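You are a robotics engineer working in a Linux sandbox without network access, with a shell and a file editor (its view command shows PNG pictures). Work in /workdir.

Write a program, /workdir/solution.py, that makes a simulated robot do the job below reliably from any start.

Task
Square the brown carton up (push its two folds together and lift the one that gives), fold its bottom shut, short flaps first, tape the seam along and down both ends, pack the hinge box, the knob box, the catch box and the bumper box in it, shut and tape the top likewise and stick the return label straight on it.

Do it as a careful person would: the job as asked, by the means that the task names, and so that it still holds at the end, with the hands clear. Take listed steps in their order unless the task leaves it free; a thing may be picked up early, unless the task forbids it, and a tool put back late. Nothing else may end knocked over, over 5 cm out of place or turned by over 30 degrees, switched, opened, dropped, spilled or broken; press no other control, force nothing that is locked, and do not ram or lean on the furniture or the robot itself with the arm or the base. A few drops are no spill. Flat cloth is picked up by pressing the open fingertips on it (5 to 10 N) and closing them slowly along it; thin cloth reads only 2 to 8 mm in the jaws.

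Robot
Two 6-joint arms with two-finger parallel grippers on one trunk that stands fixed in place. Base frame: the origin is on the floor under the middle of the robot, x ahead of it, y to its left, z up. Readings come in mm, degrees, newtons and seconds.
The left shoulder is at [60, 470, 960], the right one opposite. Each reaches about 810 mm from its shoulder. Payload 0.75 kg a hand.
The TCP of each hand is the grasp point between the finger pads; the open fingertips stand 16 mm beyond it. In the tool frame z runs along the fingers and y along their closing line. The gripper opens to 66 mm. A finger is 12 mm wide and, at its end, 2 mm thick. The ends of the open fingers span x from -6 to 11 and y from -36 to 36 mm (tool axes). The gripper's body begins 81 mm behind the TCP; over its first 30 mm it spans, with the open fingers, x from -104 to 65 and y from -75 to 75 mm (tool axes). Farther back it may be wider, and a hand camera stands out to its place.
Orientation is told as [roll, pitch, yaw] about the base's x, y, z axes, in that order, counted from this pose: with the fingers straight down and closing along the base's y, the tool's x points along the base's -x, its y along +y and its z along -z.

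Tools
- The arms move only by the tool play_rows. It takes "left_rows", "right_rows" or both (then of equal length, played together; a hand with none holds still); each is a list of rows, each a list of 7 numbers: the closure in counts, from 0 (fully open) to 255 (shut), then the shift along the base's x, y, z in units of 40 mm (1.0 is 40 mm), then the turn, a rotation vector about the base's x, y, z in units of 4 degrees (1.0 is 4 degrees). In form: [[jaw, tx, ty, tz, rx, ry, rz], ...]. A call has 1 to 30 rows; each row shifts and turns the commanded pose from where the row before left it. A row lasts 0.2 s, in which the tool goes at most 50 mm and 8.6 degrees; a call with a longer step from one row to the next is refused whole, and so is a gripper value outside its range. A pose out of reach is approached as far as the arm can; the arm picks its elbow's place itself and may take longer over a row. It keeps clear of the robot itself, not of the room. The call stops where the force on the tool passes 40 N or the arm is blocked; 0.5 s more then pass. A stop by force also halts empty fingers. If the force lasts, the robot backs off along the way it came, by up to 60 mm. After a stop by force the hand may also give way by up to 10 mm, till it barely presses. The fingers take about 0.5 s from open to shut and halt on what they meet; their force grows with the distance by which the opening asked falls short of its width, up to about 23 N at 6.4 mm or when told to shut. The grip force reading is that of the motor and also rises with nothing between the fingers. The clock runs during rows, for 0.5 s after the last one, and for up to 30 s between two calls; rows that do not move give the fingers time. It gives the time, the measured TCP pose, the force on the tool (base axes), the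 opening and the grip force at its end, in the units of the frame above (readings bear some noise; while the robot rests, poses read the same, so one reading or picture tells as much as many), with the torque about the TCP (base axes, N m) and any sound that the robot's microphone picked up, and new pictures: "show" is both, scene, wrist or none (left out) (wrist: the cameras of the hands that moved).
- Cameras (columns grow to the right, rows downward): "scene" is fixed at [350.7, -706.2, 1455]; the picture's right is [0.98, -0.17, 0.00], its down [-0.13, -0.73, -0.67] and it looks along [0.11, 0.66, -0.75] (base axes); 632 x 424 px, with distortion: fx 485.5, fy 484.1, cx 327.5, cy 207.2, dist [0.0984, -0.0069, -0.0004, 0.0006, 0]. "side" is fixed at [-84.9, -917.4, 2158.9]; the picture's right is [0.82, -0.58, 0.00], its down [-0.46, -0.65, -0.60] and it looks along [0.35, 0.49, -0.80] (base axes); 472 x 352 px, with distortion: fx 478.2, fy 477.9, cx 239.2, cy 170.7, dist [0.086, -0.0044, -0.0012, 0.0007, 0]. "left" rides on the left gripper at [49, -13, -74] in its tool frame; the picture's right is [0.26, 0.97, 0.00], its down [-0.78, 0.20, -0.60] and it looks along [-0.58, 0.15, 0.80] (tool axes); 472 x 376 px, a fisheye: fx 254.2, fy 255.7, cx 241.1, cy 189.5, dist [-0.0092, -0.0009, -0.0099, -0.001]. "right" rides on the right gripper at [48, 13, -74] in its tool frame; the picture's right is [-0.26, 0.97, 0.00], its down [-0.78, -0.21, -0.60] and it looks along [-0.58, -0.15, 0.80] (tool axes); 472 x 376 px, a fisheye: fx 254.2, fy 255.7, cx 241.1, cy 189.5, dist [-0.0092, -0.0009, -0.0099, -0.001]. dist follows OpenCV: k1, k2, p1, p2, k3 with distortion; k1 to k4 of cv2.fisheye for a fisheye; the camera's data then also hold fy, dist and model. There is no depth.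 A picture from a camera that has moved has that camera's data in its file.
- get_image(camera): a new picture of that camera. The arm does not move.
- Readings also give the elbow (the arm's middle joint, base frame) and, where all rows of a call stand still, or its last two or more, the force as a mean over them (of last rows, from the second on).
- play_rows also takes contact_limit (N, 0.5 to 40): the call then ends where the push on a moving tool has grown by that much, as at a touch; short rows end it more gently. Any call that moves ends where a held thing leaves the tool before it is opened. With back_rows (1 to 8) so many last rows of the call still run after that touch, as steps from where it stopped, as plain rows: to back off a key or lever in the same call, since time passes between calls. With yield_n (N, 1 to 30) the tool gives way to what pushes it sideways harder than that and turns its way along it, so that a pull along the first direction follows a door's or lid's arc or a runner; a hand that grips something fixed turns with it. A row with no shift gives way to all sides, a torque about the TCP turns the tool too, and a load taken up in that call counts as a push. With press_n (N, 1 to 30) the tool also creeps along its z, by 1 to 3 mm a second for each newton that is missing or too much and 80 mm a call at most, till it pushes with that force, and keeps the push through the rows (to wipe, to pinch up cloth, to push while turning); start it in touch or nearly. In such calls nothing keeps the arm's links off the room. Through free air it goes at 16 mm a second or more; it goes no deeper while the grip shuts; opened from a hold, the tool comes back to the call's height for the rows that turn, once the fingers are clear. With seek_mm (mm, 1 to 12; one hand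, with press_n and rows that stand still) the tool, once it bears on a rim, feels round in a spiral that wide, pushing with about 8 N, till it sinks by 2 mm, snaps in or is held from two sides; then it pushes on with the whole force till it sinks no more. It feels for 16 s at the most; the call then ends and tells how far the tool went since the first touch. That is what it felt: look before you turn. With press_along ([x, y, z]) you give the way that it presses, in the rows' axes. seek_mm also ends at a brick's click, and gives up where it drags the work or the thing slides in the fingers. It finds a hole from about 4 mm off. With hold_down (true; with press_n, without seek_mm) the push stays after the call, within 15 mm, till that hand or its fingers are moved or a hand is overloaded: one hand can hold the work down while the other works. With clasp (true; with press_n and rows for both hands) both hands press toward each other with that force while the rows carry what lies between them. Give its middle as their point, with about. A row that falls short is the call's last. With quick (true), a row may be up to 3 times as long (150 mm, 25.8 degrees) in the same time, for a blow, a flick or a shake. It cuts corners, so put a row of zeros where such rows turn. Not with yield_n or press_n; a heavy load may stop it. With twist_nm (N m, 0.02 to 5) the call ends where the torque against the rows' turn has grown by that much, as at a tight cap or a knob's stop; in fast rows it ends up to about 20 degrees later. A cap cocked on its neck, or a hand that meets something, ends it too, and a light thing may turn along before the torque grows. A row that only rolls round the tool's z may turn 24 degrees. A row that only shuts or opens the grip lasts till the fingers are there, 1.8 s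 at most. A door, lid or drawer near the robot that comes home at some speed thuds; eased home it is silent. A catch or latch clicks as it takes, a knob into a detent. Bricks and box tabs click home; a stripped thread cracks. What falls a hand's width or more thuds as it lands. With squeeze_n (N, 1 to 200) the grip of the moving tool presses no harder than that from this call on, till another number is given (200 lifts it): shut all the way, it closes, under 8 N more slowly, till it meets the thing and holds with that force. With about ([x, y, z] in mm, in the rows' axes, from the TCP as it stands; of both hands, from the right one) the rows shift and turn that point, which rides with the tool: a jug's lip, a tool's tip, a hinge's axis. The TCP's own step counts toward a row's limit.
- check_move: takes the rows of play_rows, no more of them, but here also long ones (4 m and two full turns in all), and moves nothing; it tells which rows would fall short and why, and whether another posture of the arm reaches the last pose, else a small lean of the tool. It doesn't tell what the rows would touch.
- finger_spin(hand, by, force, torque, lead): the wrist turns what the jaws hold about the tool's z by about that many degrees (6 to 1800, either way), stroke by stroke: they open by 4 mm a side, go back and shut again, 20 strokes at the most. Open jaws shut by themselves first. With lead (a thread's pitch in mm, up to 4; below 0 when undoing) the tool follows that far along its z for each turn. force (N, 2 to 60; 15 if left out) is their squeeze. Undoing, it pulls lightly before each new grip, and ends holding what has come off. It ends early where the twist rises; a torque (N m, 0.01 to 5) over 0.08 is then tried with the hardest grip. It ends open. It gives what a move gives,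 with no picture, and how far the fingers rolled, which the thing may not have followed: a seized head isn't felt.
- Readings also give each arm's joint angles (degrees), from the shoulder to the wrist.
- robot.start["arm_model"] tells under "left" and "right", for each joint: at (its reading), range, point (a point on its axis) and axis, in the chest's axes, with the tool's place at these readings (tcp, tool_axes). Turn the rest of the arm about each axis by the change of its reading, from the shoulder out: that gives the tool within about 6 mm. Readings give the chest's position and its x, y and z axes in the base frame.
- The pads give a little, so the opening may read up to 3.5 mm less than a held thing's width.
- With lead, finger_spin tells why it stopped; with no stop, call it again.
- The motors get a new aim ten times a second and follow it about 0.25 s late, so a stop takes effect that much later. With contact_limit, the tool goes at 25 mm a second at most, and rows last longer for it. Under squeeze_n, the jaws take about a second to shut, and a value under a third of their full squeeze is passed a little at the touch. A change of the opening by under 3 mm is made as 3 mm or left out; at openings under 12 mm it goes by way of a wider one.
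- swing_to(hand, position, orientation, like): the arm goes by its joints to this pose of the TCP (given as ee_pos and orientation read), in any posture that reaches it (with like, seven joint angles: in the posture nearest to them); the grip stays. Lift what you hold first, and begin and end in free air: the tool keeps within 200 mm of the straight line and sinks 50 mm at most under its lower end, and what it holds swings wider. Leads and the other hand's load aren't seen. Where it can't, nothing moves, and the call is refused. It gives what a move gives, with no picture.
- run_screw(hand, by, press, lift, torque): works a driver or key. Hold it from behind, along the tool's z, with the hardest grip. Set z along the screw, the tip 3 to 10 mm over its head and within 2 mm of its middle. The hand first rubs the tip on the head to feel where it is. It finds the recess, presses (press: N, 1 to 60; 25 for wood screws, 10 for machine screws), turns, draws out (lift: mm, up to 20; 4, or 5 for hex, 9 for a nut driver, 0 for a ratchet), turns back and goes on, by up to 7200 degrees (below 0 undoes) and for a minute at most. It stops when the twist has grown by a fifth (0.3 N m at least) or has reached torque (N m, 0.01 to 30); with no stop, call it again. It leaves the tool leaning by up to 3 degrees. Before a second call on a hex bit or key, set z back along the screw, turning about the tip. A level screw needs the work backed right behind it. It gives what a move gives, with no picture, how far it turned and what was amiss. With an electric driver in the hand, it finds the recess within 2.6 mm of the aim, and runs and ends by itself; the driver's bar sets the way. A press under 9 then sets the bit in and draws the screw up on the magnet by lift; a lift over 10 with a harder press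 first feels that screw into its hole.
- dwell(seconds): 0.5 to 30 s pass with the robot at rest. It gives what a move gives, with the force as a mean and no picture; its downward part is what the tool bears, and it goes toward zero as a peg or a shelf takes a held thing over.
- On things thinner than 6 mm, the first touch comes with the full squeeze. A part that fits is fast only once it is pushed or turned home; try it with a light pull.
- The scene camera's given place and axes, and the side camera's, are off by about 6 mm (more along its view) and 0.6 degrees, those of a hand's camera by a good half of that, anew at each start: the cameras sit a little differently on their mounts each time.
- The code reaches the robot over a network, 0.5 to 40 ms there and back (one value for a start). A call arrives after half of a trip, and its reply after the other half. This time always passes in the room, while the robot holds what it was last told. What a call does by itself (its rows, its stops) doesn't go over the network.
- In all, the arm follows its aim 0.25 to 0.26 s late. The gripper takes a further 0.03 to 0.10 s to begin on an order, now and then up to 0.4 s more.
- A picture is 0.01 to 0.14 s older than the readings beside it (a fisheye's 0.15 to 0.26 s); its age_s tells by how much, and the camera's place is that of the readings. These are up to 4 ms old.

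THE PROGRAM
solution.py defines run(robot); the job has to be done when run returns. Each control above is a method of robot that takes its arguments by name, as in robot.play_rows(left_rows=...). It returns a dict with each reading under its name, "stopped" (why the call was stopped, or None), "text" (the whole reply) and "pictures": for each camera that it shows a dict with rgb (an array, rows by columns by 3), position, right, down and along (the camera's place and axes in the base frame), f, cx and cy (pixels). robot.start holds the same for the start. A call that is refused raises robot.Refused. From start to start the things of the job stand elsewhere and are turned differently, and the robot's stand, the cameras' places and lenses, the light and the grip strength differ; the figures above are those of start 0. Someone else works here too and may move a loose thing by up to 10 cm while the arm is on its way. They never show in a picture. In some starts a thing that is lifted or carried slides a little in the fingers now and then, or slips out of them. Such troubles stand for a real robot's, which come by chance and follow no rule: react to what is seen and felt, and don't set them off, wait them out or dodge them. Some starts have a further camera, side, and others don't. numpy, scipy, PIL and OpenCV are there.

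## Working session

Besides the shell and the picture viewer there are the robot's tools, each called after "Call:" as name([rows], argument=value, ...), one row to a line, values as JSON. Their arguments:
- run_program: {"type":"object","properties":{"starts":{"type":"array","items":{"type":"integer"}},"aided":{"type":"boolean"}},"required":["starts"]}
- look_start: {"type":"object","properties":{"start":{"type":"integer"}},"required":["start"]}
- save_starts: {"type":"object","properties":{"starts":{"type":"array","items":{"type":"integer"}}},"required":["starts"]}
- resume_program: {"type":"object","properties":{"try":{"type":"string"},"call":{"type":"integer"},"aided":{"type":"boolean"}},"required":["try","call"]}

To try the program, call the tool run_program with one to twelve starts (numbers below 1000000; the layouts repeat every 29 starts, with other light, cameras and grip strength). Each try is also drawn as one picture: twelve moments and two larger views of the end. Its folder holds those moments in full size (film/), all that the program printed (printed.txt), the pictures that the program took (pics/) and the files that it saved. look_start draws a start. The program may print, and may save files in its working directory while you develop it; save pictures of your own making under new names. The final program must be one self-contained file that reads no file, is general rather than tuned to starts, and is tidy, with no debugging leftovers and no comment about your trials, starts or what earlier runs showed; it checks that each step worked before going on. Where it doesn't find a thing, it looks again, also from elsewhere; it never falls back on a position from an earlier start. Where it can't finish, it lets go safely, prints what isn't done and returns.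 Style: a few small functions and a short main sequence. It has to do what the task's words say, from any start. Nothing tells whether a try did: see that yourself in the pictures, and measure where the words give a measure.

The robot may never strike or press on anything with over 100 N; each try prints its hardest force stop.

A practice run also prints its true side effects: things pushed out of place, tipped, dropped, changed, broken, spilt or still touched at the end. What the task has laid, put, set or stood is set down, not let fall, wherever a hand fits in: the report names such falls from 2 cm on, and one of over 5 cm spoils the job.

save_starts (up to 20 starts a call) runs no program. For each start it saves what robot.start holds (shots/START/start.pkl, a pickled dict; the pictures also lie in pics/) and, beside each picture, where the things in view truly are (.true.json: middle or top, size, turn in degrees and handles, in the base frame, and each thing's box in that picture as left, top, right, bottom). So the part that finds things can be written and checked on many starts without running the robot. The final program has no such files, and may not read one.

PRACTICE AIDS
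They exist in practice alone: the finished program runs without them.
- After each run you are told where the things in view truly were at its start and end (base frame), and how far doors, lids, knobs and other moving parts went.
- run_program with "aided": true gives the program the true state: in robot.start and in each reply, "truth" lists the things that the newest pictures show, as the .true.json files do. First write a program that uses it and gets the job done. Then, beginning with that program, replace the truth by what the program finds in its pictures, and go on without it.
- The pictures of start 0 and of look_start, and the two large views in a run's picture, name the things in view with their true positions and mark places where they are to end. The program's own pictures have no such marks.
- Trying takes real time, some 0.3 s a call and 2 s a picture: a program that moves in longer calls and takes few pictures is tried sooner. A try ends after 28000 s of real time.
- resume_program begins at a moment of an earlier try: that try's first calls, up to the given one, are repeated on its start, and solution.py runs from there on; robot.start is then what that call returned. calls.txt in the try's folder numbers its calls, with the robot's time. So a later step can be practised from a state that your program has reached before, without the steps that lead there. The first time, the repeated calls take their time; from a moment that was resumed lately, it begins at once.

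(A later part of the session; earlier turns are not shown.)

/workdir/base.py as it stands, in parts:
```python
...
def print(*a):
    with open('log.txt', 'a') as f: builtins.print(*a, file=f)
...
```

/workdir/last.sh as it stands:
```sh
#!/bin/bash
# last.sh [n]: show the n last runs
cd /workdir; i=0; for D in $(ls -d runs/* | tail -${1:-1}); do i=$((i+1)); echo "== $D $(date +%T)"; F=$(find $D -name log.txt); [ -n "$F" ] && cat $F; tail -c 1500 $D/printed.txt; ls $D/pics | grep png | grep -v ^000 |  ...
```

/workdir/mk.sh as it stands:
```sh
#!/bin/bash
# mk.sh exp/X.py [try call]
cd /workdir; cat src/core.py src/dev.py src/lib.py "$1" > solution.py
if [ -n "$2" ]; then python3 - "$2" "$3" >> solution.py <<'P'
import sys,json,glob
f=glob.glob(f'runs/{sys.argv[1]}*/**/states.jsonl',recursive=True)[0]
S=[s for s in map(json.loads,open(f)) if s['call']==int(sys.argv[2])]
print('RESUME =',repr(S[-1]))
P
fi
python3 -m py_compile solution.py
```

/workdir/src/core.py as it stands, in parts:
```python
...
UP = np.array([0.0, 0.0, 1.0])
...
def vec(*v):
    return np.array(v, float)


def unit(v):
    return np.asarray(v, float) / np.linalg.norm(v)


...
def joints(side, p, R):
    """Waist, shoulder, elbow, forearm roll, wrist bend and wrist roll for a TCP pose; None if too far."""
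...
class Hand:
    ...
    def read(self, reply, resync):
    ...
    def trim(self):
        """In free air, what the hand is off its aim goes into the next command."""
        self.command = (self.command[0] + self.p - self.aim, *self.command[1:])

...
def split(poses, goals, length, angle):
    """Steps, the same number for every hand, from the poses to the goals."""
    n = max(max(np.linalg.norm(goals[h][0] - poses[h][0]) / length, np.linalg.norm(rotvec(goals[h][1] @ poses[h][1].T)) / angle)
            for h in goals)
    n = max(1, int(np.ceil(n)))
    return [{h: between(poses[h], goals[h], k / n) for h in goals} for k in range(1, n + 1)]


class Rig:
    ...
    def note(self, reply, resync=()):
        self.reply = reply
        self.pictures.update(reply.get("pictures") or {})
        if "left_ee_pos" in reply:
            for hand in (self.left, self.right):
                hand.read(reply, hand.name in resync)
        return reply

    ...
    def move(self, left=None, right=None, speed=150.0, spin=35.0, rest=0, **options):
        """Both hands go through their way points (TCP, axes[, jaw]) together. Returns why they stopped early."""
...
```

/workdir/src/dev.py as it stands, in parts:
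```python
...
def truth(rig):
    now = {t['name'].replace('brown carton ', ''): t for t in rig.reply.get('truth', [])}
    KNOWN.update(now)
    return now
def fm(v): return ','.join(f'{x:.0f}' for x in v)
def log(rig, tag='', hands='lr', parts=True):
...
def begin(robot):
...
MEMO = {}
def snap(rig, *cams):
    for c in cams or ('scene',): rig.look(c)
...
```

View /workdir/start0/pics/000_scene.png

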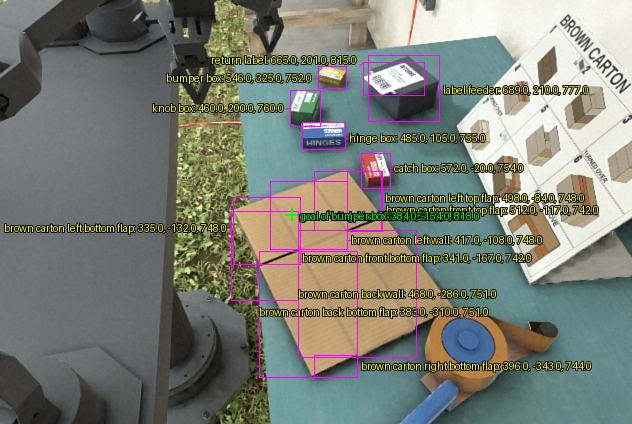

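View /workdir/runs/032_start6/film.png

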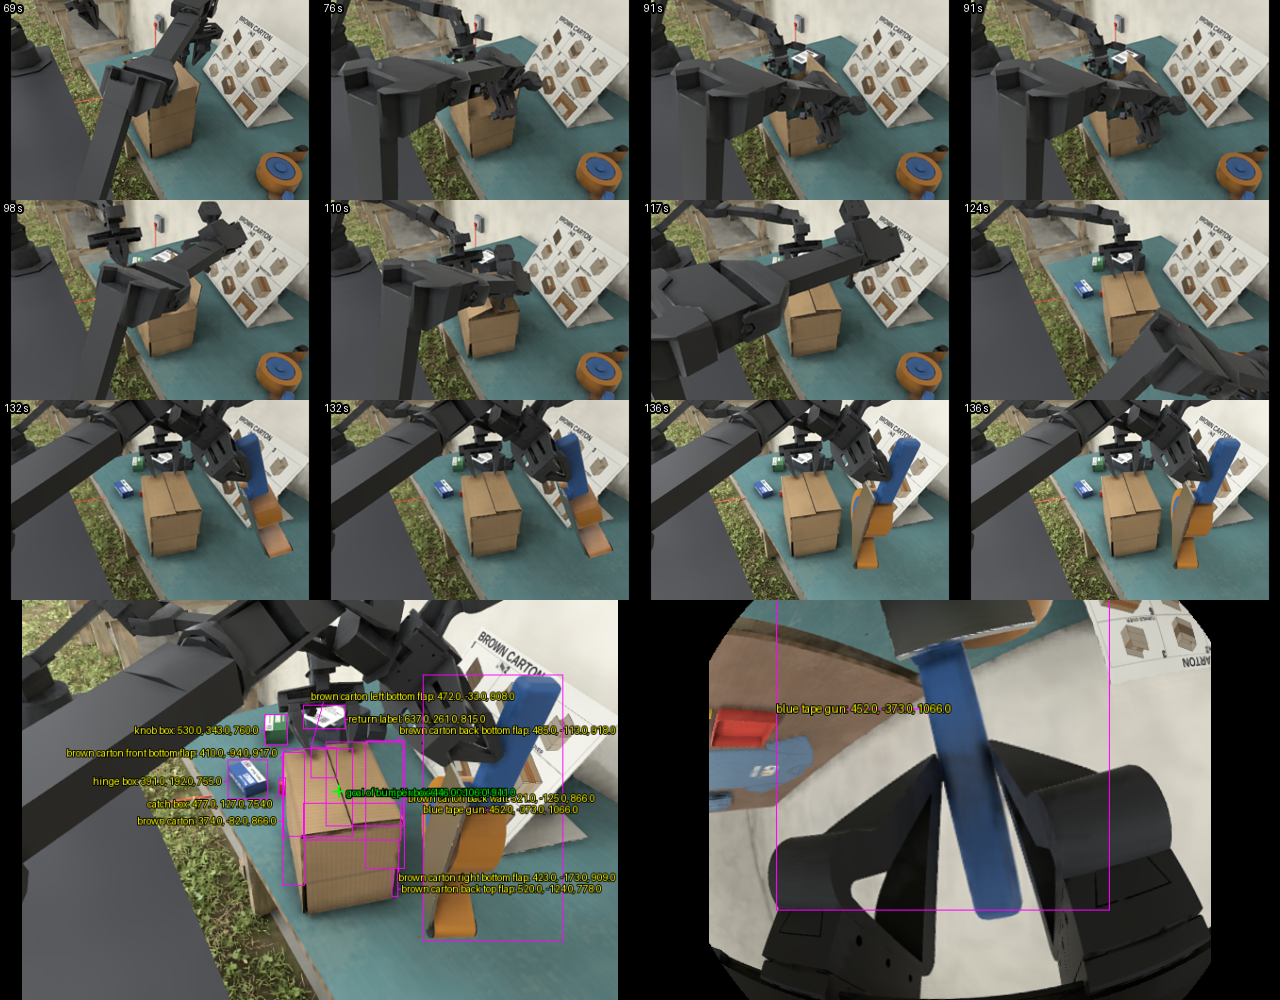

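```bash
cd /workdir; ls -t exp v | head -60; cat t_gun.py | head -60; cat geo.py; cat mont.py
```

```text
exp:
e9.py
e8.py
e7.py
e6.py
e5.py
e4.py
id.py
e3.py
e2.py
e1.py

v:
a.png
m.png
b.png
c.png
from geo import *
def gunview(c,g,z,s=0.4):
    a=np.radians(g['yaw']); ex=np.array([np.cos(a),np.sin(a),0]); ey=np.array([-np.sin(a),np.cos(a),0])
    xs=np.arange(180,-180,-s); ys=np.arange(90,-90,-s); X,Y=np.meshgrid(xs,ys,indexing='ij')
    P=np.array([*g['centre'][:2],z])+X[...,None]*ex+Y[...,None]*ey
    uv=project(c,P).astype(np.float32); im=cv2.remap(c['rgb'],uv[...,0],uv[...,1],cv2.INTER_CUBIC)[:,:,::-1].copy()
    for x in range(-150,151,50): cv2.line(im,(0,int((180-x)/s)),(449,int((180-x)/s)),(255,255,255),1); cv2.putText(im,str(x),(2,int((180-x)/s)-2),0,0.4,(0,0,255))
    for y in range(-50,51,50): cv2.line(im,(int((90-y)/s),0),(int((90-y)/s),899),(255,255,255),1)
    return im
g0={'centre':[578,-456,769],'yaw':29}; g22={'centre':[495,-366,769],'yaw':13}
ims=[gunview(start(0)['pictures']['scene'],g0,794),gunview(start(22)['pictures']['scene'],g22,794),gunview(start(22)['pictures']['side'],g22,794),gunview(start(22)['pictures']['side'],g22,742)]
cv2.imwrite('v/a.png',np.hstack(ims))
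ims=[cv2.imread('P2/015_left.png')[::-1,::-1][150:330,200:380],cv2.imread('P2/019_scene.png')[80:260,330:510],cv2.imread('P2/022_scene.png')[100:280,330:510],cv2.imread('runs/003_start0/pics/004_right.png')[::-1,::-1][196:376,292:472]]
cv2.imwrite('v/b.png',cv2.resize(np.hstack(ims),None,fx=2.5,fy=2.5,interpolation=cv2.INTER_CUBIC))
import numpy as np, cv2, pickle, json, glob
from scipy.spatial.transform import Rotation as Rot
def project(c,P):
    P=np.asarray(P,float); d=P-np.asarray(c['position'])
    X=d@np.asarray(c['right']);Y=d@np.asarray(c['down']);Z=d@np.asarray(c['along'])
    k=c['dist']
    if c['model']=='fisheye':
        r=np.hypot(X,Y)+1e-9; t=np.arctan2(r,Z); t2=t*t
        s=t*(1+t2*(k[0]+t2*(k[1]+t2*(k[2]+t2*k[3]))))/r
        x,y=X*s,Y*s; bad=t>1.25
    else:
        x,y=X/Z,Y/Z; r2=x*x+y*y; g=1+r2*(k[0]+r2*(k[1]+r2*k[4])); bad=(Z<=0)|(r2>1.5)
        x,y=x*g+2*k[2]*x*y+k[3]*(r2+2*x*x),y*g+k[2]*(r2+2*y*y)+2*k[3]*x*y
    uv=np.stack([c['f']*x+c['cx'],c['fy']*y+c['cy']],-1); uv[bad]=-1e4
    return uv
def topview(c,z=740,x=(150,950),y=(-850,550),s=2.):
    xs=np.arange(x[1],x[0],-s);ys=np.arange(y[1],y[0],-s)
    X,Y=np.meshgrid(xs,ys,indexing='ij')
    uv=project(c,np.stack([X,Y,X*0+z],-1)).astype(np.float32)
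    return cv2.remap(c['rgb'],uv[...,0],uv[...,1],cv2.INTER_LINEAR)
def start(s): return pickle.load(open(f'/workdir/shots/{s}/start.pkl','rb'))
def truth(s):
    th={}
    for f in glob.glob(f'/workdir/shots/{s}/pics/*.true.json'):
        for t in json.load(open(f))['things']: th[t['name']]=t
    return th
def loadpic(f):
    c=json.load(open(f[:-4]+'.json')); c['rgb']=cv2.imread(f)[:,:,::-1].copy(); return c
import sys,cv2,numpy as np,glob
# mont.py out cols scale files...   (hand pictures are turned upright)
out,cols,sc=sys.argv[1],int(sys.argv[2]),float(sys.argv[3]); fs=sys.argv[4:]
ims=[]
for f in fs:
    im=cv2.imread(f)
    if im is None: continue
    if 'left' in f.split('/')[-1] or 'right' in f.split('/')[-1]: im=cv2.rotate(im,cv2.ROTATE_180)
    im=cv2.resize(im,None,fx=sc,fy=sc,interpolation=cv2.INTER_CUBIC if sc>1 else cv2.INTER_AREA)
    cv2.putText(im,f.split('/')[-1][:-4],(3,14),0,0.5,(0,0,0),3);cv2.putText(im,f.split('/')[-1][:-4],(3,14),0,0.5,(0,255,255),1)
    ims.append(im)
H=max(i.shape[0] for i in ims);W=max(i.shape[1] for i in ims)
ims=[cv2.copyMakeBorder(i,0,H-i.shape[0],0,W-i.shape[1],0) for i in ims]
while len(ims)%cols: ims.append(ims[0]*0)
cv2.imwrite(out,np.vstack([np.hstack(ims[i:i+cols]) for i in range(0,len(ims),cols)]))
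```

```bash
cd /workdir; python3 - <<'E'
exec(open('t_gun.py').read().split("ims=[cv2.imread")[0])
im=cv2.imread('v/a.png'); print(im.shape)
cv2.imwrite('v/a.png',im[:,:1350])
E
ls runs/*/pics/*right.png | wc -l; ls shots/6/pics pics | head -20
```

```text
(900, 1800, 3)
138
pics:

shots/6/pics:
000_left.json
000_left.png
000_left.true.json
000_right.json
000_right.png
000_right.true.json
000_scene.json
000_scene.png
000_scene.true.json
000_side.json
000_side.png
000_side.true.json
```

View /workdir/v/a.png

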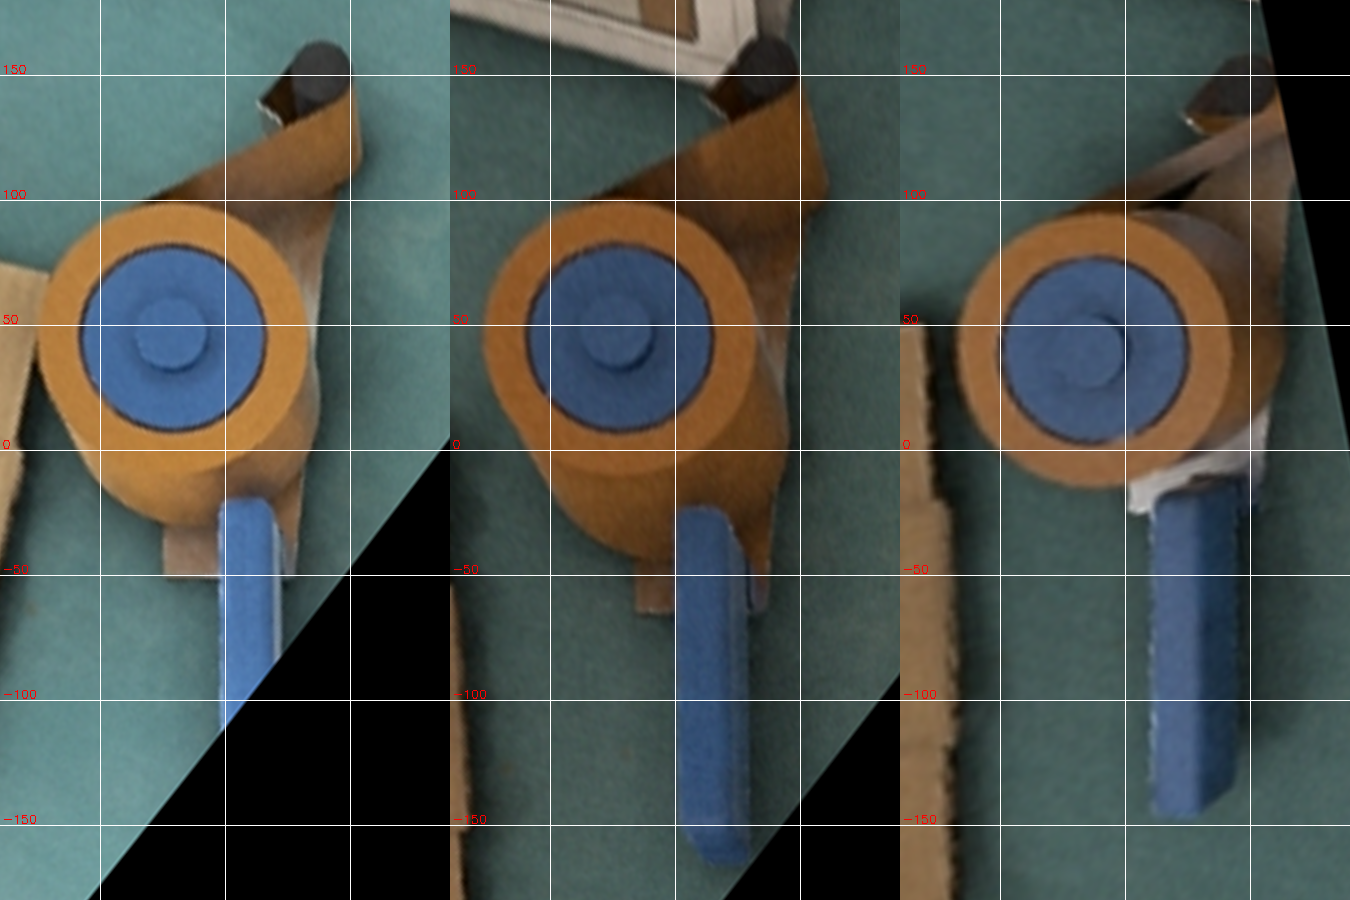

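```bash
cd /workdir; python3 - <<'E'
from geo import *
for s in (0,6,22):
    g=truth(s)['blue tape gun']; a=np.radians(g['yaw']); d=np.array(g['handles'][0])-g['centre']
    print(g, d@[np.cos(a),np.sin(a),0], d@[-np.sin(a),np.cos(a),0], d[2])
E
cat >> src/dev.py <<'E'
ROLLER=vec(141.5,-51,1)
def gun_true(rig,hand):
    """roller centre and gun axes from the truth"""
    g=truth(rig).get('blue tape gun')
    if not g: return None
    c,h=vec(*g['centre']),vec(*g['handles'][0]); y=hand.R[:,1]*MEMO.get('gy',1)
    def res(r):
        G=Rotation.from_rotvec(r).as_matrix()
        ez=G[:,2]; ext=np.abs(G[2])@vec(307,125,58)
        return np.r_[G@HANDLE-(h-c), 10*(G[:,1]-y), np.degrees(np.arccos(ez[2]))-g['tilt'], 0.5*(ext-(g['foot_top_z'][1]-g['foot_top_z'][0]))]
    x=unit(c-h); y0=unit(y-(y@x)*x)
    r=least_squares(res,Rotation.from_matrix(np.column_stack([x,y0,np.cross(x,y0)])).as_rotvec())
    G=Rotation.from_rotvec(r.x).as_matrix()
    return c+G@ROLLER,G
E
```

```text
Traceback (most recent call last):
  File "<stdin>", line 3, in <module>
KeyError: 'blue tape gun'
```

```bash
cd /workdir; python3 - <<'E'
from geo import *
for s in range(12):
    T=truth(s); k=[n for n in T if 'gun' in n]
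    if not k: print(s,'none'); continue
    g=T[k[0]]; a=np.radians(g['yaw']); d=np.array(g['handles'][0])-g['centre']
    print(s,k,g['centre'],g['yaw'],g['size'], round(d@[np.cos(a),np.sin(a),0],1), round(d@[-np.sin(a),np.cos(a),0],1), d[2])
E
```

```text
0 none
1 none
2 ['blue tape gun'] [533.0, -604.0, 769.0] 3.0 [307.0, 125.0, 58.0] -93.0 -17.2 0.0
3 none
4 none
5 none
6 none
7 none
8 none
9 none
10 ['blue tape gun'] [495.0, -673.0, 769.0] 20.0 [307.0, 125.0, 58.0] -93.8 -18.0 0.0
11 none
```

```bash
cd /workdir; echo "HANDLE=vec(-93.5,-17.5,0)" >> src/dev.py
cat >> src/lib.py <<'E'
def gun_axes(t,phi):
    p=np.radians(phi); x=-UP*np.cos(p)-t*np.sin(p); y=-t*np.cos(p)+UP*np.sin(p)
    return np.column_stack([x,y,np.cross(x,y)])
class Gun:
    def __init__(s,rig,hand): s.rig,s.hand=rig,hand; s.see()
    def see(s):
        g=gun_true(s.rig,s.hand)
        if g: s.r,s.G=s.hand.R.T@(g[0]-s.hand.p),s.hand.R.T@g[1]
        return g
    def way(s,p,G):
        R=G@s.G.T; return (p-R@s.r,R)
    def tell(s,tag,c,u):
        g=gun_true(s.rig,s.hand); B=np.array([u,np.cross(UP,u),UP]); h=s.hand
        if g: x=B@g[1][:,0]; z=B@g[1][:,2]; print('   roller',fm(B@(g[0]-c)),'fwd %.0f side %.0f yaw %.0f'%(np.degrees(np.arctan2(-x[0],-x[2])),np.degrees(np.arcsin(z[2])),np.degrees(np.arctan2(-z[0],z[1]))),'| read',fm(B@(h.p+h.R@s.r-c)),'aim',fm(B@(h.aim+h.aim_R@s.r-c)),'F',fm(B@h.force))
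        log(s.rig,tag,'')
        for n,t in truth(s.rig).items():
            if 'tape' in n and 'gun' not in n: print('   ',t)
E
cat > exp/t1.py <<'E'
def run(robot):
    rig=begin(robot); L,R=rig.left,rig.right
    c,u=MEMO['c'],MEMO['u']; v=np.cross(UP,u); Z=179.0
    snap(rig,'scene')
    g=truth(rig)['blue tape gun']; MEMO['gy']=-np.sign(R.R[:,1]@u)
    gun=Gun(rig,R); gun.tell('start',c,u); print(gun.r,(gun.G*100))
    P=lambda s,z,phi: gun.way(c+s*u+z*UP,gun_axes(u,phi))
    for w in (P(0,Z+40,20),P(110,Z+12,30),P(122,Z-60,50),P(122,Z-60,70)): print(joints('right',*w),w[0])
    rig.move(right=[P(160,Z+70,20),P(0,Z+50,20)],speed=100,show='scene'); gun.tell('above',c,u); gun.see(); R.trim()
    rig.move(right=P(0,Z+25,20),speed=60,show='scene'); gun.tell('near',c,u)
    rig.move(right=P(0,Z+8,20),speed=30,show='both'); gun.tell('touch',c,u); snap(rig,'left')
    rig.move(right=P(0,Z+2,20),speed=30,show='scene'); gun.tell('press',c,u)
    for s in (30,60,95):
        rig.move(right=P(s,Z+2,20),speed=40,show='scene'); gun.tell(str(s),c,u)
    snap(rig,'left')
E
./mk.sh exp/t1.py 032_start6 72
```

```text
(no output)
```

Call:
resume_program(try="032_start6", call=72, aided=true)

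```text
start 6: the program ran to its end; ended at 147 s after 10 calls; force stops 0; side effects: return carton back bottom is still touched; return carton front bottom is still touched; return gun is still touched; picture: runs/033_start6/film.png
truly, at the start (base frame, mm): brown carton middle [493.0, -78.0, 742.0], turned -79.0 degrees; hinge box middle [391.0, 192.0, 755.0], turned 93.0 degrees; brown carton inside top [450.0, -86.0, 818.0], turned -79.0 degrees; knob box middle [530.0, 343.0, 760.0], turned -116.0 degrees; catch box middle [477.0, 127.0, 754.0], turned 36.0 degrees; bumper box middle [597.0, 144.0, 752.0], turned -108.0 degrees; return label middle [637.0, 261.0, 815.0], turned -75.0 degrees; brown carton front bottom flap middle [406.0, -94.0, 742.0], turned to 0.0 degrees (shut 90.0, open 0.0); brown carton left bottom flap middle [404.0, -59.0, 748.0], turned to 0.0 degrees (shut 90.0, open 0.0); brown carton back bottom flap middle [434.0, -242.0, 751.0], turned to 0.0 degrees (shut 90.0, open 0.0); label feeder middle [663.0, 268.0, 777.0], turned -75.0 degrees; brown carton right bottom flap middle [444.0, -275.0, 744.0], turned to -0.0 degrees (shut 90.0, open 0.0); brown carton left wall middle [487.0, -43.0, 748.0], turned to 2.0 degrees (shut 90.0, open 0.0); brown carton back wall middle [521.0, -225.0, 751.0], turned to 178.0 degrees (shut 90.0, open 0.0); brown carton right wall middle [528.0, -260.0, 744.0], turned to 2.0 degrees (shut 90.0, open 0.0); brown carton left top flap middle [570.0, -28.0, 748.0], turned to 0.0 degrees (shut 90.0, open 0.0)
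truly, at the end (base frame, mm): brown carton middle [373.0, -82.0, 866.0], turned -108.0 degrees; hinge box middle [391.0, 192.0, 755.0], turned 93.0 degrees; brown carton inside top [446.0, -106.0, 911.0], turned -108.0 degrees; knob box middle [530.0, 343.0, 760.0], turned -116.0 degrees; catch box middle [477.0, 127.0, 754.0], turned 36.0 degrees; bumper box middle [597.0, 144.0, 752.0], turned -108.0 degrees; return label middle [637.0, 261.0, 815.0], turned -75.0 degrees; brown carton left bottom flap middle [472.0, -33.0, 908.0], turned to 97.3 degrees (shut 90.0, open 0.0); brown carton left wall middle [483.0, 3.0, 866.0], turned to 92.3 degrees (shut 90.0, open 0.0); brown carton back bottom flap middle [485.0, -112.0, 917.0], turned to 90.5 degrees (shut 90.0, open 0.0); brown carton front bottom flap middle [410.0, -94.0, 917.0], turned to 90.5 degrees (shut 90.0, open 0.0); blue tape gun middle [418.0, -198.0, 1080.0], turned 70.0 degrees; brown carton back wall middle [521.0, -125.0, 866.0], turned to 87.7 degrees (shut 90.0, open 0.0); brown carton left top flap middle [483.0, 3.0, 781.0], turned to -0.0 degrees (shut 90.0, open 0.0); brown carton right bottom flap middle [422.0, -173.0, 909.0], turned to 96.7 degrees (shut 90.0, open 0.0); brown carton back top flap middle [520.0, -124.0, 778.0], turned to 1.6 degrees (shut 90.0, open 0.0)
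truly, parts that move: brown carton front bottom flap turns from 90 (shut) to 0 (open) degrees: 0 at the start, 0 to 90.5 on the way, 90.5 at the end; brown carton left bottom flap turns from 90 (shut) to 0 (open) degrees: 0 at the start, 0 to 105.3 on the way, 97.3 at the end; brown carton back bottom flap turns from 90 (shut) to 0 (open) degrees: 0 at the start, -6.9 to 90.5 on the way, 90.5 at the end; brown carton right bottom flap turns from 90 (shut) to 0 (open) degrees: -0 at the start, -0 to 105.4 on the way, 96.7 at the end; brown carton left wall turns from 90 (shut) to 0 (open) degrees: 2 at the start, 2 to 92.3 on the way, 92.3 at the end; brown carton back wall turns from 90 (shut) to 0 (open) degrees: 178 at the start, 87.7 to 178 on the way, 87.7 at the end; brown carton right wall turns from 90 (shut) to 0 (open) degrees: 2 at the start, 2 to 92.3 on the way, 92.3 at the end; brown carton left top flap turns from 90 (shut) to 0 (open) degrees: 0 at the start, 0 to 0 on the way, -0 at the end
```

```bash
cd /workdir; ./last.sh
```

```text
== runs/033_start6 19:39:16
   roller 299,72,183 fwd 3 side -7 yaw -3 | read 299,72,183 aim 297,76,192 F -3,3,-2
[start] #73 Kbf=88 Ktf=2 fbf=90 lbf=97 lw=92 rbf=97 carton:374,-82,866 y-108 t90 inside:446,-106,911 y-108
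[200. -29. 146.] [[ 87.  -8. -49.]
 [  7. 100.  -5.]
 [ 49.   1.  87.]]
[ 65.   7.  74. -60.  78.  92.] [ 404. -134. 1203.]
[ 60. -25. 117. -63.  64. 108.] [ 356. -278. 1164.]
[ 49. -42. 154. -88.  41. 153.] [ 329. -360. 1049.]
[  23.  -41.  176. -159.   38. -127.] [ 312. -413.  983.]
   roller 18,3,218 fwd 16 side 0 yaw 0 | read 5,-5,218 aim -0,-0,229 F 5,-0,-7
[above] #74 Kbf=88 Ktf=2 fbf=90 lbf=97 lw=92 rbf=97 carton:374,-82,866 y-108 t90 inside:446,-106,911 y-108
   roller 9,-1,199 fwd 18 side -1 yaw -1 | read 8,-2,198 aim -0,-0,204 F -8,2,-2
[near] #75 Kbf=89 Ktf=2 fbf=90 lbf=97 lw=92 rbf=97 carton:374,-82,866 y-108 t90 inside:446,-106,911 y-108
   roller 7,1,191 fwd 19 side -1 yaw -1 | read 5,-0,190 aim -0,-0,187 F -7,0,2
[touch] #76 Kbf=90 Ktf=2 fbf=90 lbf=97 lw=92 rbf=97 carton:374,-82,866 y-108 t90 inside:446,-106,911 y-108
  #78 heard rip
   roller 8,4,190 fwd 19 side 0 yaw -1 | read 3,2,189 aim -0,-0,181 F -7,1,4
[press] #78 Kbf=90 Ktf=2 fbf=90 lbf=97 lw=92 rbf=97 carton:374,-82,866 y-108 t90 inside:446,-106,911 y-108
  #79 heard rip
   roller 32,4,190 fwd 20 side 0 yaw -2 | read 28,0,188 aim 30,-0,181 F -7,1,3
[30] #79 Kbf=90 Ktf=2 fbf=90 lbf=97 lw=92 rbf=97 carton:373,-82,866 y-108 t90 inside:446,-106,911 y-108
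  #80 heard rip
   roller 61,4,190 fwd 20 side 0 yaw -2 | read 57,1,188 aim 60,-0,181 F -5,-0,2
[60] #80 Kbf=90 Ktf=2 fbf=90 lbf=97 lw=92 rbf=97 carton:373,-82,866 y-108 t90 inside:446,-106,911 y-108
  #81 heard rip
   roller 98,4,190 fwd 20 side 0 yaw -2 | read 95,1,188 aim 95,-0,181 F -6,1,3
[95] #81 Kbf=90 Ktf=2 fbf=90 lbf=97 lw=92 rbf=97 carton:373,-82,866 y-108 t90 inside:446,-106,911 y-108
096_scene 097_scene 098_scene 099_scene 100_right 100_scene 101_left 102_scene 103_scene 104_scene 105_scene 106_left 
```

```bash
cd /workdir; python3 mont.py v/m.png 3 0.9 P/099_scene.png P/102_scene.png P/105_scene.png P/100_right.png P/101_left.png P/106_left.png
```

```text
(no output)
```

View /workdir/v/m.png

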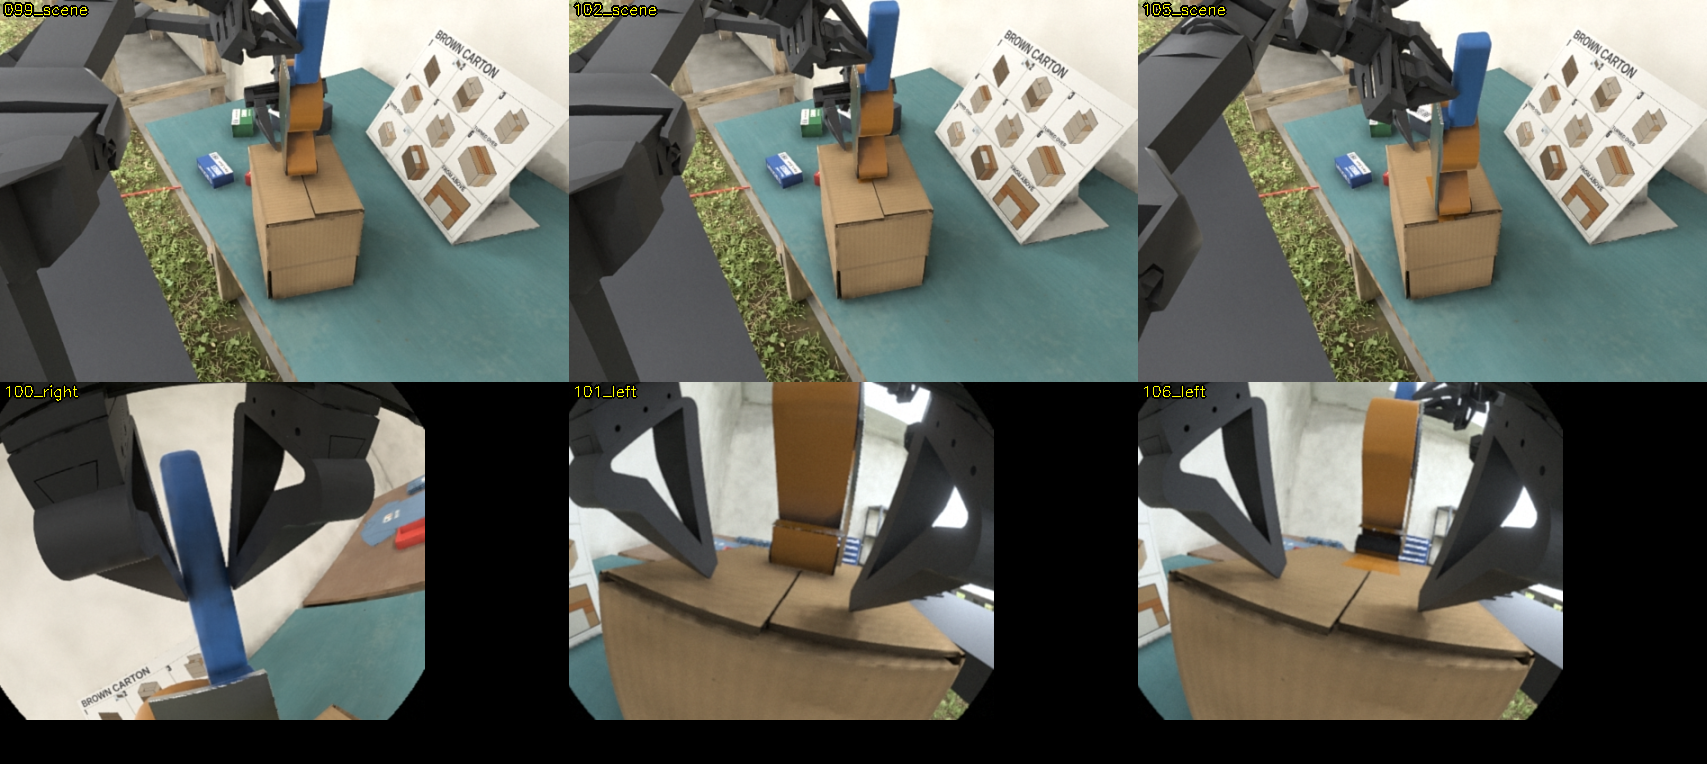

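```bash
cd /workdir; cat > exp/t2.py <<'E'
def run(robot):
    rig=begin(robot); L,R=rig.left,rig.right
    c,u=MEMO['c'],MEMO['u']; v=np.cross(UP,u); Z=178.0
    snap(rig,'scene')
    gun=Gun(rig,R); gun.tell('start',c,u)
    P=lambda s,z,phi: gun.way(c+s*u+z*UP,gun_axes(u,phi))
    rig.move(right=[P(110,Z+3,35),P(116,Z,42),P(117,Z-8,47)],speed=30,spin=15,show='scene'); gun.tell('corner',c,u)
    rig.move(right=P(116,Z-30,47),speed=30,show='scene'); gun.tell('-30',c,u)
    rig.move(right=P(116,Z-55,47),speed=30,show='scene'); gun.tell('-55',c,u)
    for phi in (37,27,17):
        rig.move(right=P(116+(47-phi)*0.2,Z-60,phi),speed=30,spin=15,show='scene'); gun.tell(str(phi),c,u)
    rig.move(right=P(135,Z-75,17),speed=30,spin=15,show='scene'); gun.tell('on',c,u)
    rig.move(right=P(175,Z-75,17),speed=30,spin=15,show='scene'); gun.tell('off',c,u)
E
./mk.sh exp/t2.py 033_start6 82
```

```text
(no output)
```

Call:
resume_program(try="033_start6", call=82, aided=true)

```text
start 6: the program ran to its end; ended at 165 s after 9 calls; force stops 0; side effects: return carton back bottom is still touched; return carton front bottom is still touched; return gun is still touched; picture: runs/034_start6/film.png
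truly, at the start (base frame, mm): brown carton middle [493.0, -78.0, 742.0], turned -79.0 degrees; hinge box middle [391.0, 192.0, 755.0], turned 93.0 degrees; brown carton inside top [450.0, -86.0, 818.0], turned -79.0 degrees; knob box middle [530.0, 343.0, 760.0], turned -116.0 degrees; catch box middle [477.0, 127.0, 754.0], turned 36.0 degrees; bumper box middle [597.0, 144.0, 752.0], turned -108.0 degrees; return label middle [637.0, 261.0, 815.0], turned -75.0 degrees; brown carton front bottom flap middle [406.0, -94.0, 742.0], turned to 0.0 degrees (shut 90.0, open 0.0); brown carton left bottom flap middle [404.0, -59.0, 748.0], turned to 0.0 degrees (shut 90.0, open 0.0); brown carton back bottom flap middle [434.0, -242.0, 751.0], turned to 0.0 degrees (shut 90.0, open 0.0); label feeder middle [663.0, 268.0, 777.0], turned -75.0 degrees; brown carton right bottom flap middle [444.0, -275.0, 744.0], turned to -0.0 degrees (shut 90.0, open 0.0); brown carton left wall middle [487.0, -43.0, 748.0], turned to 2.0 degrees (shut 90.0, open 0.0); brown carton back wall middle [521.0, -225.0, 751.0], turned to 178.0 degrees (shut 90.0, open 0.0); brown carton right wall middle [528.0, -260.0, 744.0], turned to 2.0 degrees (shut 90.0, open 0.0); brown carton left top flap middle [570.0, -28.0, 748.0], turned to 0.0 degrees (shut 90.0, open 0.0)
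truly, at the end (base frame, mm): brown carton middle [373.0, -81.0, 866.0], turned -108.0 degrees; hinge box middle [391.0, 192.0, 755.0], turned 93.0 degrees; brown carton inside top [446.0, -106.0, 911.0], turned -108.0 degrees; knob box middle [530.0, 343.0, 760.0], turned -116.0 degrees; catch box middle [477.0, 127.0, 754.0], turned 36.0 degrees; bumper box middle [597.0, 144.0, 752.0], turned -108.0 degrees; return label middle [637.0, 261.0, 815.0], turned -75.0 degrees; brown carton left bottom flap middle [472.0, -33.0, 908.0], turned to 97.3 degrees (shut 90.0, open 0.0); brown carton left wall middle [482.0, 3.0, 866.0], turned to 92.2 degrees (shut 90.0, open 0.0); brown carton back bottom flap middle [484.0, -112.0, 917.0], turned to 90.4 degrees (shut 90.0, open 0.0); brown carton front bottom flap middle [409.0, -93.0, 917.0], turned to 90.5 degrees (shut 90.0, open 0.0); blue tape gun middle [392.0, -267.0, 994.0], turned 77.0 degrees; brown carton back wall middle [520.0, -124.0, 866.0], turned to 87.8 degrees (shut 90.0, open 0.0); brown carton left top flap middle [482.0, 3.0, 781.0], turned to -0.0 degrees (shut 90.0, open 0.0); brown carton right bottom flap middle [422.0, -172.0, 909.0], turned to 96.7 degrees (shut 90.0, open 0.0); brown carton back top flap middle [520.0, -124.0, 778.0], turned to 1.1 degrees (shut 90.0, open 0.0)
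truly, parts that move: brown carton front bottom flap turns from 90 (shut) to 0 (open) degrees: 0 at the start, 0 to 90.5 on the way, 90.5 at the end; brown carton left bottom flap turns from 90 (shut) to 0 (open) degrees: 0 at the start, 0 to 97.3 on the way, 97.3 at the end; brown carton back bottom flap turns from 90 (shut) to 0 (open) degrees: 0 at the start, 0 to 90.5 on the way, 90.4 at the end; brown carton right bottom flap turns from 90 (shut) to 0 (open) degrees: -0 at the start, -0 to 96.7 on the way, 96.7 at the end; brown carton left wall turns from 90 (shut) to 0 (open) degrees: 2 at the start, 2 to 92.3 on the way, 92.2 at the end; brown carton back wall turns from 90 (shut) to 0 (open) degrees: 178 at the start, 87.7 to 178 on the way, 87.8 at the end; brown carton right wall turns from 90 (shut) to 0 (open) degrees: 2 at the start, 2 to 2 on the way, 2 at the end; brown carton left top flap turns from 90 (shut) to 0 (open) degrees: 0 at the start, 0 to 0 on the way, -0 at the end
```

```bash
cd /workdir; ./last.sh;  python3 mont.py v/m.png 3 0.9 $(ls P/*scene.png | tail -9)
```

```text
== runs/034_start6 19:42:57
   roller 98,4,190 fwd 20 side 0 yaw -2 | read 98,4,190 aim 98,2,182 F -5,0,2
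[start] #83 Kbf=90 Ktf=2 fbf=90 lbf=97 lw=92 rbf=97 carton:373,-82,866 y-108 t90 inside:446,-106,911 y-108
   roller 131,13,173 fwd 46 side 1 yaw -3 | read 127,1,163 aim 117,0,170 F -4,0,-2
[corner] #84 Kbf=90 Ktf=2 fbf=90 lbf=97 lw=92 carton:373,-82,866 y-108 t90 inside:446,-106,911 y-108
   roller 128,15,155 fwd 46 side 1 yaw -2 | read 124,2,144 aim 116,0,148 F -0,-2,-2
[-30] #85 Kbf=90 Ktf=2 fbf=90 lbf=97 lw=92 carton:373,-82,866 y-108 t90 inside:446,-106,911 y-108
   roller 131,20,133 fwd 46 side 2 yaw -3 | read 126,2,120 aim 116,0,123 F 1,-1,-1
[-55] #86 Kbf=90 Ktf=2 fbf=90 lbf=97 lw=92 carton:373,-82,866 y-108 t90 inside:446,-106,911 y-108
  #87 heard snap
   roller 130,14,126 fwd 36 side 1 yaw -3 | read 127,3,118 aim 118,-0,118 F 4,-0,-5
[37] #87 Kbf=90 fbf=90 lbf=97 lw=92 carton:373,-82,866 y-108 t90 inside:446,-106,911 y-108
   roller 140,15,124 fwd 24 side 1 yaw -1 | read 136,12,121 aim 120,0,118 F 8,-1,-2
[27] #88 Kbf=90 fbf=90 lbf=97 lw=92 rbf=97 carton:373,-82,866 y-108 t90 inside:446,-106,911 y-108
   roller 152,14,129 fwd 12 side 0 yaw 1 | read 142,19,130 aim 122,0,118 F 9,-1,3
[17] #89 Kbf=90 fbf=90 lbf=97 lw=92 rbf=97 carton:373,-81,866 y-108 t90 inside:446,-106,911 y-108
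   roller 168,12,118 fwd 12 side 0 yaw 1 | read 155,18,118 aim 135,-0,103 F 3,0,7
[on] #90 Kbf=90 fbf=90 lbf=97 lw=92 rbf=97 carton:373,-81,866 y-108 t90 inside:446,-106,911 y-108
   roller 185,-4,104 fwd 15 side -2 yaw -0 | read 182,1,103 aim 175,-0,103 F -6,-0,-4
[off] #91 Kbf=90 fbf=90 lbf=97 lw=92 rbf=97 carton:373,-81,866 y-108 t90 inside:446,-106,911 y-108
109_left 110_scene 111_scene 112_scene 113_scene 114_scene 115_scene 116_scene 117_scene 118_scene 
```

View /workdir/v/m.png

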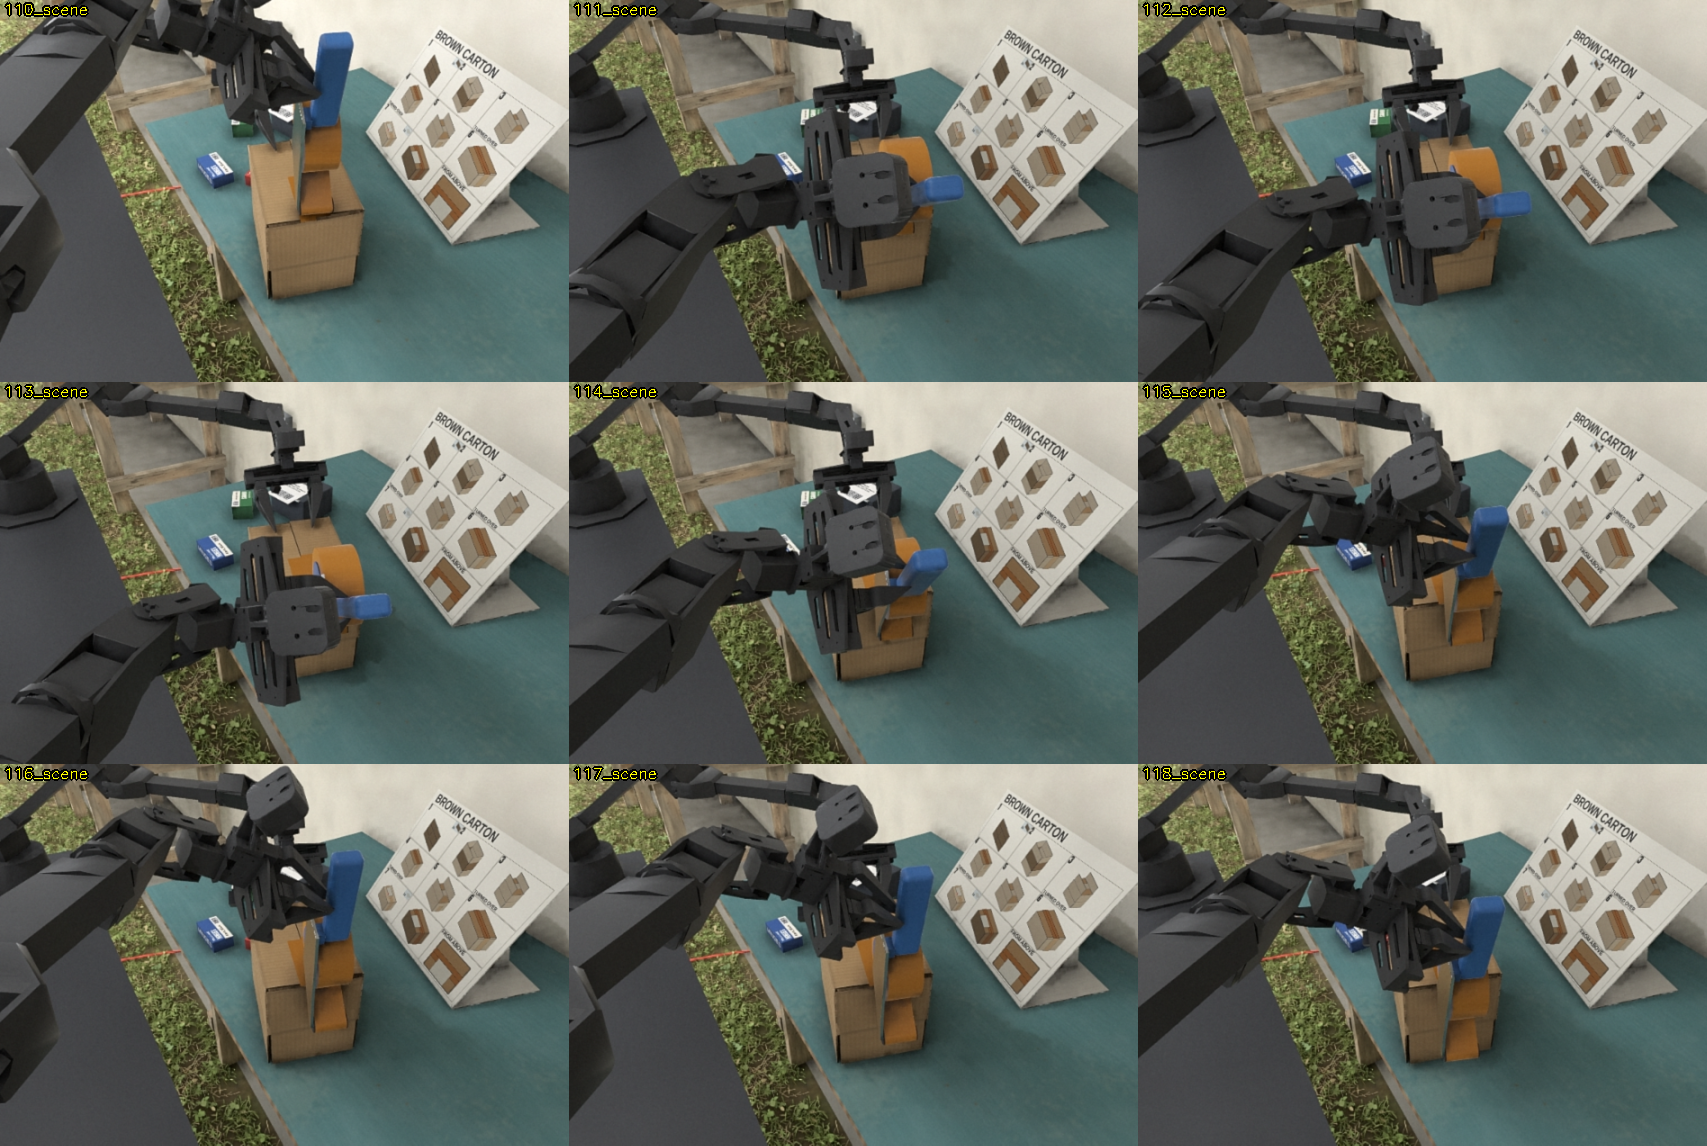

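```bash
cd /workdir; cat > exp/t3.py <<'E'
def run(robot):
    rig=begin(robot); L,R=rig.left,rig.right
    c,u=MEMO['c'],MEMO['u']; v=np.cross(UP,u); Z=178.0
    snap(rig,'scene')
    gun=Gun(rig,R)
    P=lambda s,z,phi,w=0: gun.way(c+s*u+w*v+z*UP,gun_axes(u,phi))
    rig.move(right=[P(200,Z-20,5,30),P(230,Z+20,0,150)],speed=100,show='scene'); gun.tell('off',c,u)
    rig.move(left=(L.aim+60*UP-20*u,L.aim_R),show='both'); log(rig,'free')
    rig.note(robot.dwell(seconds=10)); snap(rig,'scene'); log(rig,'later')
E
./mk.sh exp/t3.py 034_start6 91
```

```text
(no output)
```

Call:
resume_program(try="034_start6", call=91, aided=true)

```text
start 6: the program ran to its end; ended at 180 s after 5 calls; force stops 0; side effects: return gun is still touched; picture: runs/035_start6/film.png
truly, at the start (base frame, mm): brown carton middle [493.0, -78.0, 742.0], turned -79.0 degrees; hinge box middle [391.0, 192.0, 755.0], turned 93.0 degrees; brown carton inside top [450.0, -86.0, 818.0], turned -79.0 degrees; knob box middle [530.0, 343.0, 760.0], turned -116.0 degrees; catch box middle [477.0, 127.0, 754.0], turned 36.0 degrees; bumper box middle [597.0, 144.0, 752.0], turned -108.0 degrees; return label middle [637.0, 261.0, 815.0], turned -75.0 degrees; brown carton front bottom flap middle [406.0, -94.0, 742.0], turned to 0.0 degrees (shut 90.0, open 0.0); brown carton left bottom flap middle [404.0, -59.0, 748.0], turned to 0.0 degrees (shut 90.0, open 0.0); brown carton back bottom flap middle [434.0, -242.0, 751.0], turned to 0.0 degrees (shut 90.0, open 0.0); label feeder middle [663.0, 268.0, 777.0], turned -75.0 degrees; brown carton right bottom flap middle [444.0, -275.0, 744.0], turned to -0.0 degrees (shut 90.0, open 0.0); brown carton left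 wall middle [487.0, -43.0, 748.0], turned to 2.0 degrees (shut 90.0, open 0.0); brown carton back wall middle [521.0, -225.0, 751.0], turned to 178.0 degrees (shut 90.0, open 0.0); brown carton right wall middle [528.0, -260.0, 744.0], turned to 2.0 degrees (shut 90.0, open 0.0); brown carton left top flap middle [570.0, -28.0, 748.0], turned to 0.0 degrees (shut 90.0, open 0.0)
truly, at the end (base frame, mm): brown carton middle [373.0, -81.0, 866.0], turned -108.0 degrees; hinge box middle [391.0, 192.0, 755.0], turned 93.0 degrees; brown carton inside top [446.0, -106.0, 911.0], turned -108.0 degrees; knob box middle [530.0, 343.0, 760.0], turned -116.0 degrees; catch box middle [477.0, 127.0, 754.0], turned 36.0 degrees; bumper box middle [597.0, 144.0, 752.0], turned -108.0 degrees; return label middle [637.0, 261.0, 815.0], turned -75.0 degrees; brown carton left bottom flap middle [472.0, -33.0, 908.0], turned to 97.3 degrees (shut 90.0, open 0.0); brown carton left wall middle [482.0, 3.0, 866.0], turned to 92.2 degrees (shut 90.0, open 0.0); blue tape gun middle [532.0, -313.0, 1075.0], turned 136.0 degrees; brown carton back bottom flap middle [484.0, -112.0, 917.0], turned to 90.4 degrees (shut 90.0, open 0.0); brown carton front bottom flap middle [409.0, -93.0, 917.0], turned to 90.5 degrees (shut 90.0, open 0.0); brown carton back wall middle [520.0, -124.0, 866.0], turned to 87.8 degrees (shut 90.0, open 0.0); brown carton right bottom flap middle [422.0, -173.0, 909.0], turned to 96.7 degrees (shut 90.0, open 0.0); brown carton left top flap middle [482.0, 3.0, 782.0], turned to -0.0 degrees (shut 90.0, open 0.0); brown carton back top flap middle [520.0, -124.0, 778.0], turned to 1.1 degrees (shut 90.0, open 0.0)
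truly, parts that move: brown carton front bottom flap turns from 90 (shut) to 0 (open) degrees: 0 at the start, 0 to 90.5 on the way, 90.5 at the end; brown carton left bottom flap turns from 90 (shut) to 0 (open) degrees: 0 at the start, 0 to 97.3 on the way, 97.3 at the end; brown carton back bottom flap turns from 90 (shut) to 0 (open) degrees: 0 at the start, 0 to 90.5 on the way, 90.4 at the end; brown carton right bottom flap turns from 90 (shut) to 0 (open) degrees: -0 at the start, -0 to 96.7 on the way, 96.7 at the end; brown carton left wall turns from 90 (shut) to 0 (open) degrees: 2 at the start, 2 to 92.3 on the way, 92.2 at the end; brown carton back wall turns from 90 (shut) to 0 (open) degrees: 178 at the start, 87.7 to 178 on the way, 87.8 at the end; brown carton right wall turns from 90 (shut) to 0 (open) degrees: 2 at the start, 2 to 2 on the way, 2 at the end; brown carton left top flap turns from 90 (shut) to 0 (open) degrees: 0 at the start, 0 to 0 on the way, -0 at the end
```

```bash
cd /workdir; ./last.sh;  python3 mont.py v/m.png 2 1.4 $(ls P/*.png | tail -4)
```

```text
== runs/035_start6 19:46:13
   roller 224,145,192 fwd 1 side -2 yaw 4 | read 236,153,200 aim 230,150,198 F 3,-3,-6
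[off] #93 Kbf=90 fbf=90 lbf=97 lw=92 rbf=97 carton:373,-81,866 y-108 t90 inside:446,-106,911 y-108
[free] #94 l: tip 477,-14,964 e 0,-1,-7 F 1,-2,-3 w66 | r: tip 515,-317,1170 e 4,-3,2 F -4,-2,-7 w22 | Kbf=90 fbf=90 lbf=97 lw=92 rbf=97 carton:373,-81,866 y-108 t90 inside:446,-106,911 y-108
[later] #95 l: tip 477,-14,969 e 0,-1,-2 F 4,-1,-1 w66 | r: tip 516,-316,1171 e 5,-2,2 F -2,-1,-5 w22 | Kbf=90 fbf=90 lbf=97 lw=92 rbf=97 carton:373,-81,866 y-108 t90 inside:446,-106,911 y-108
121_scene 122_scene 123_scene 124_left 124_scene 127_scene 
```

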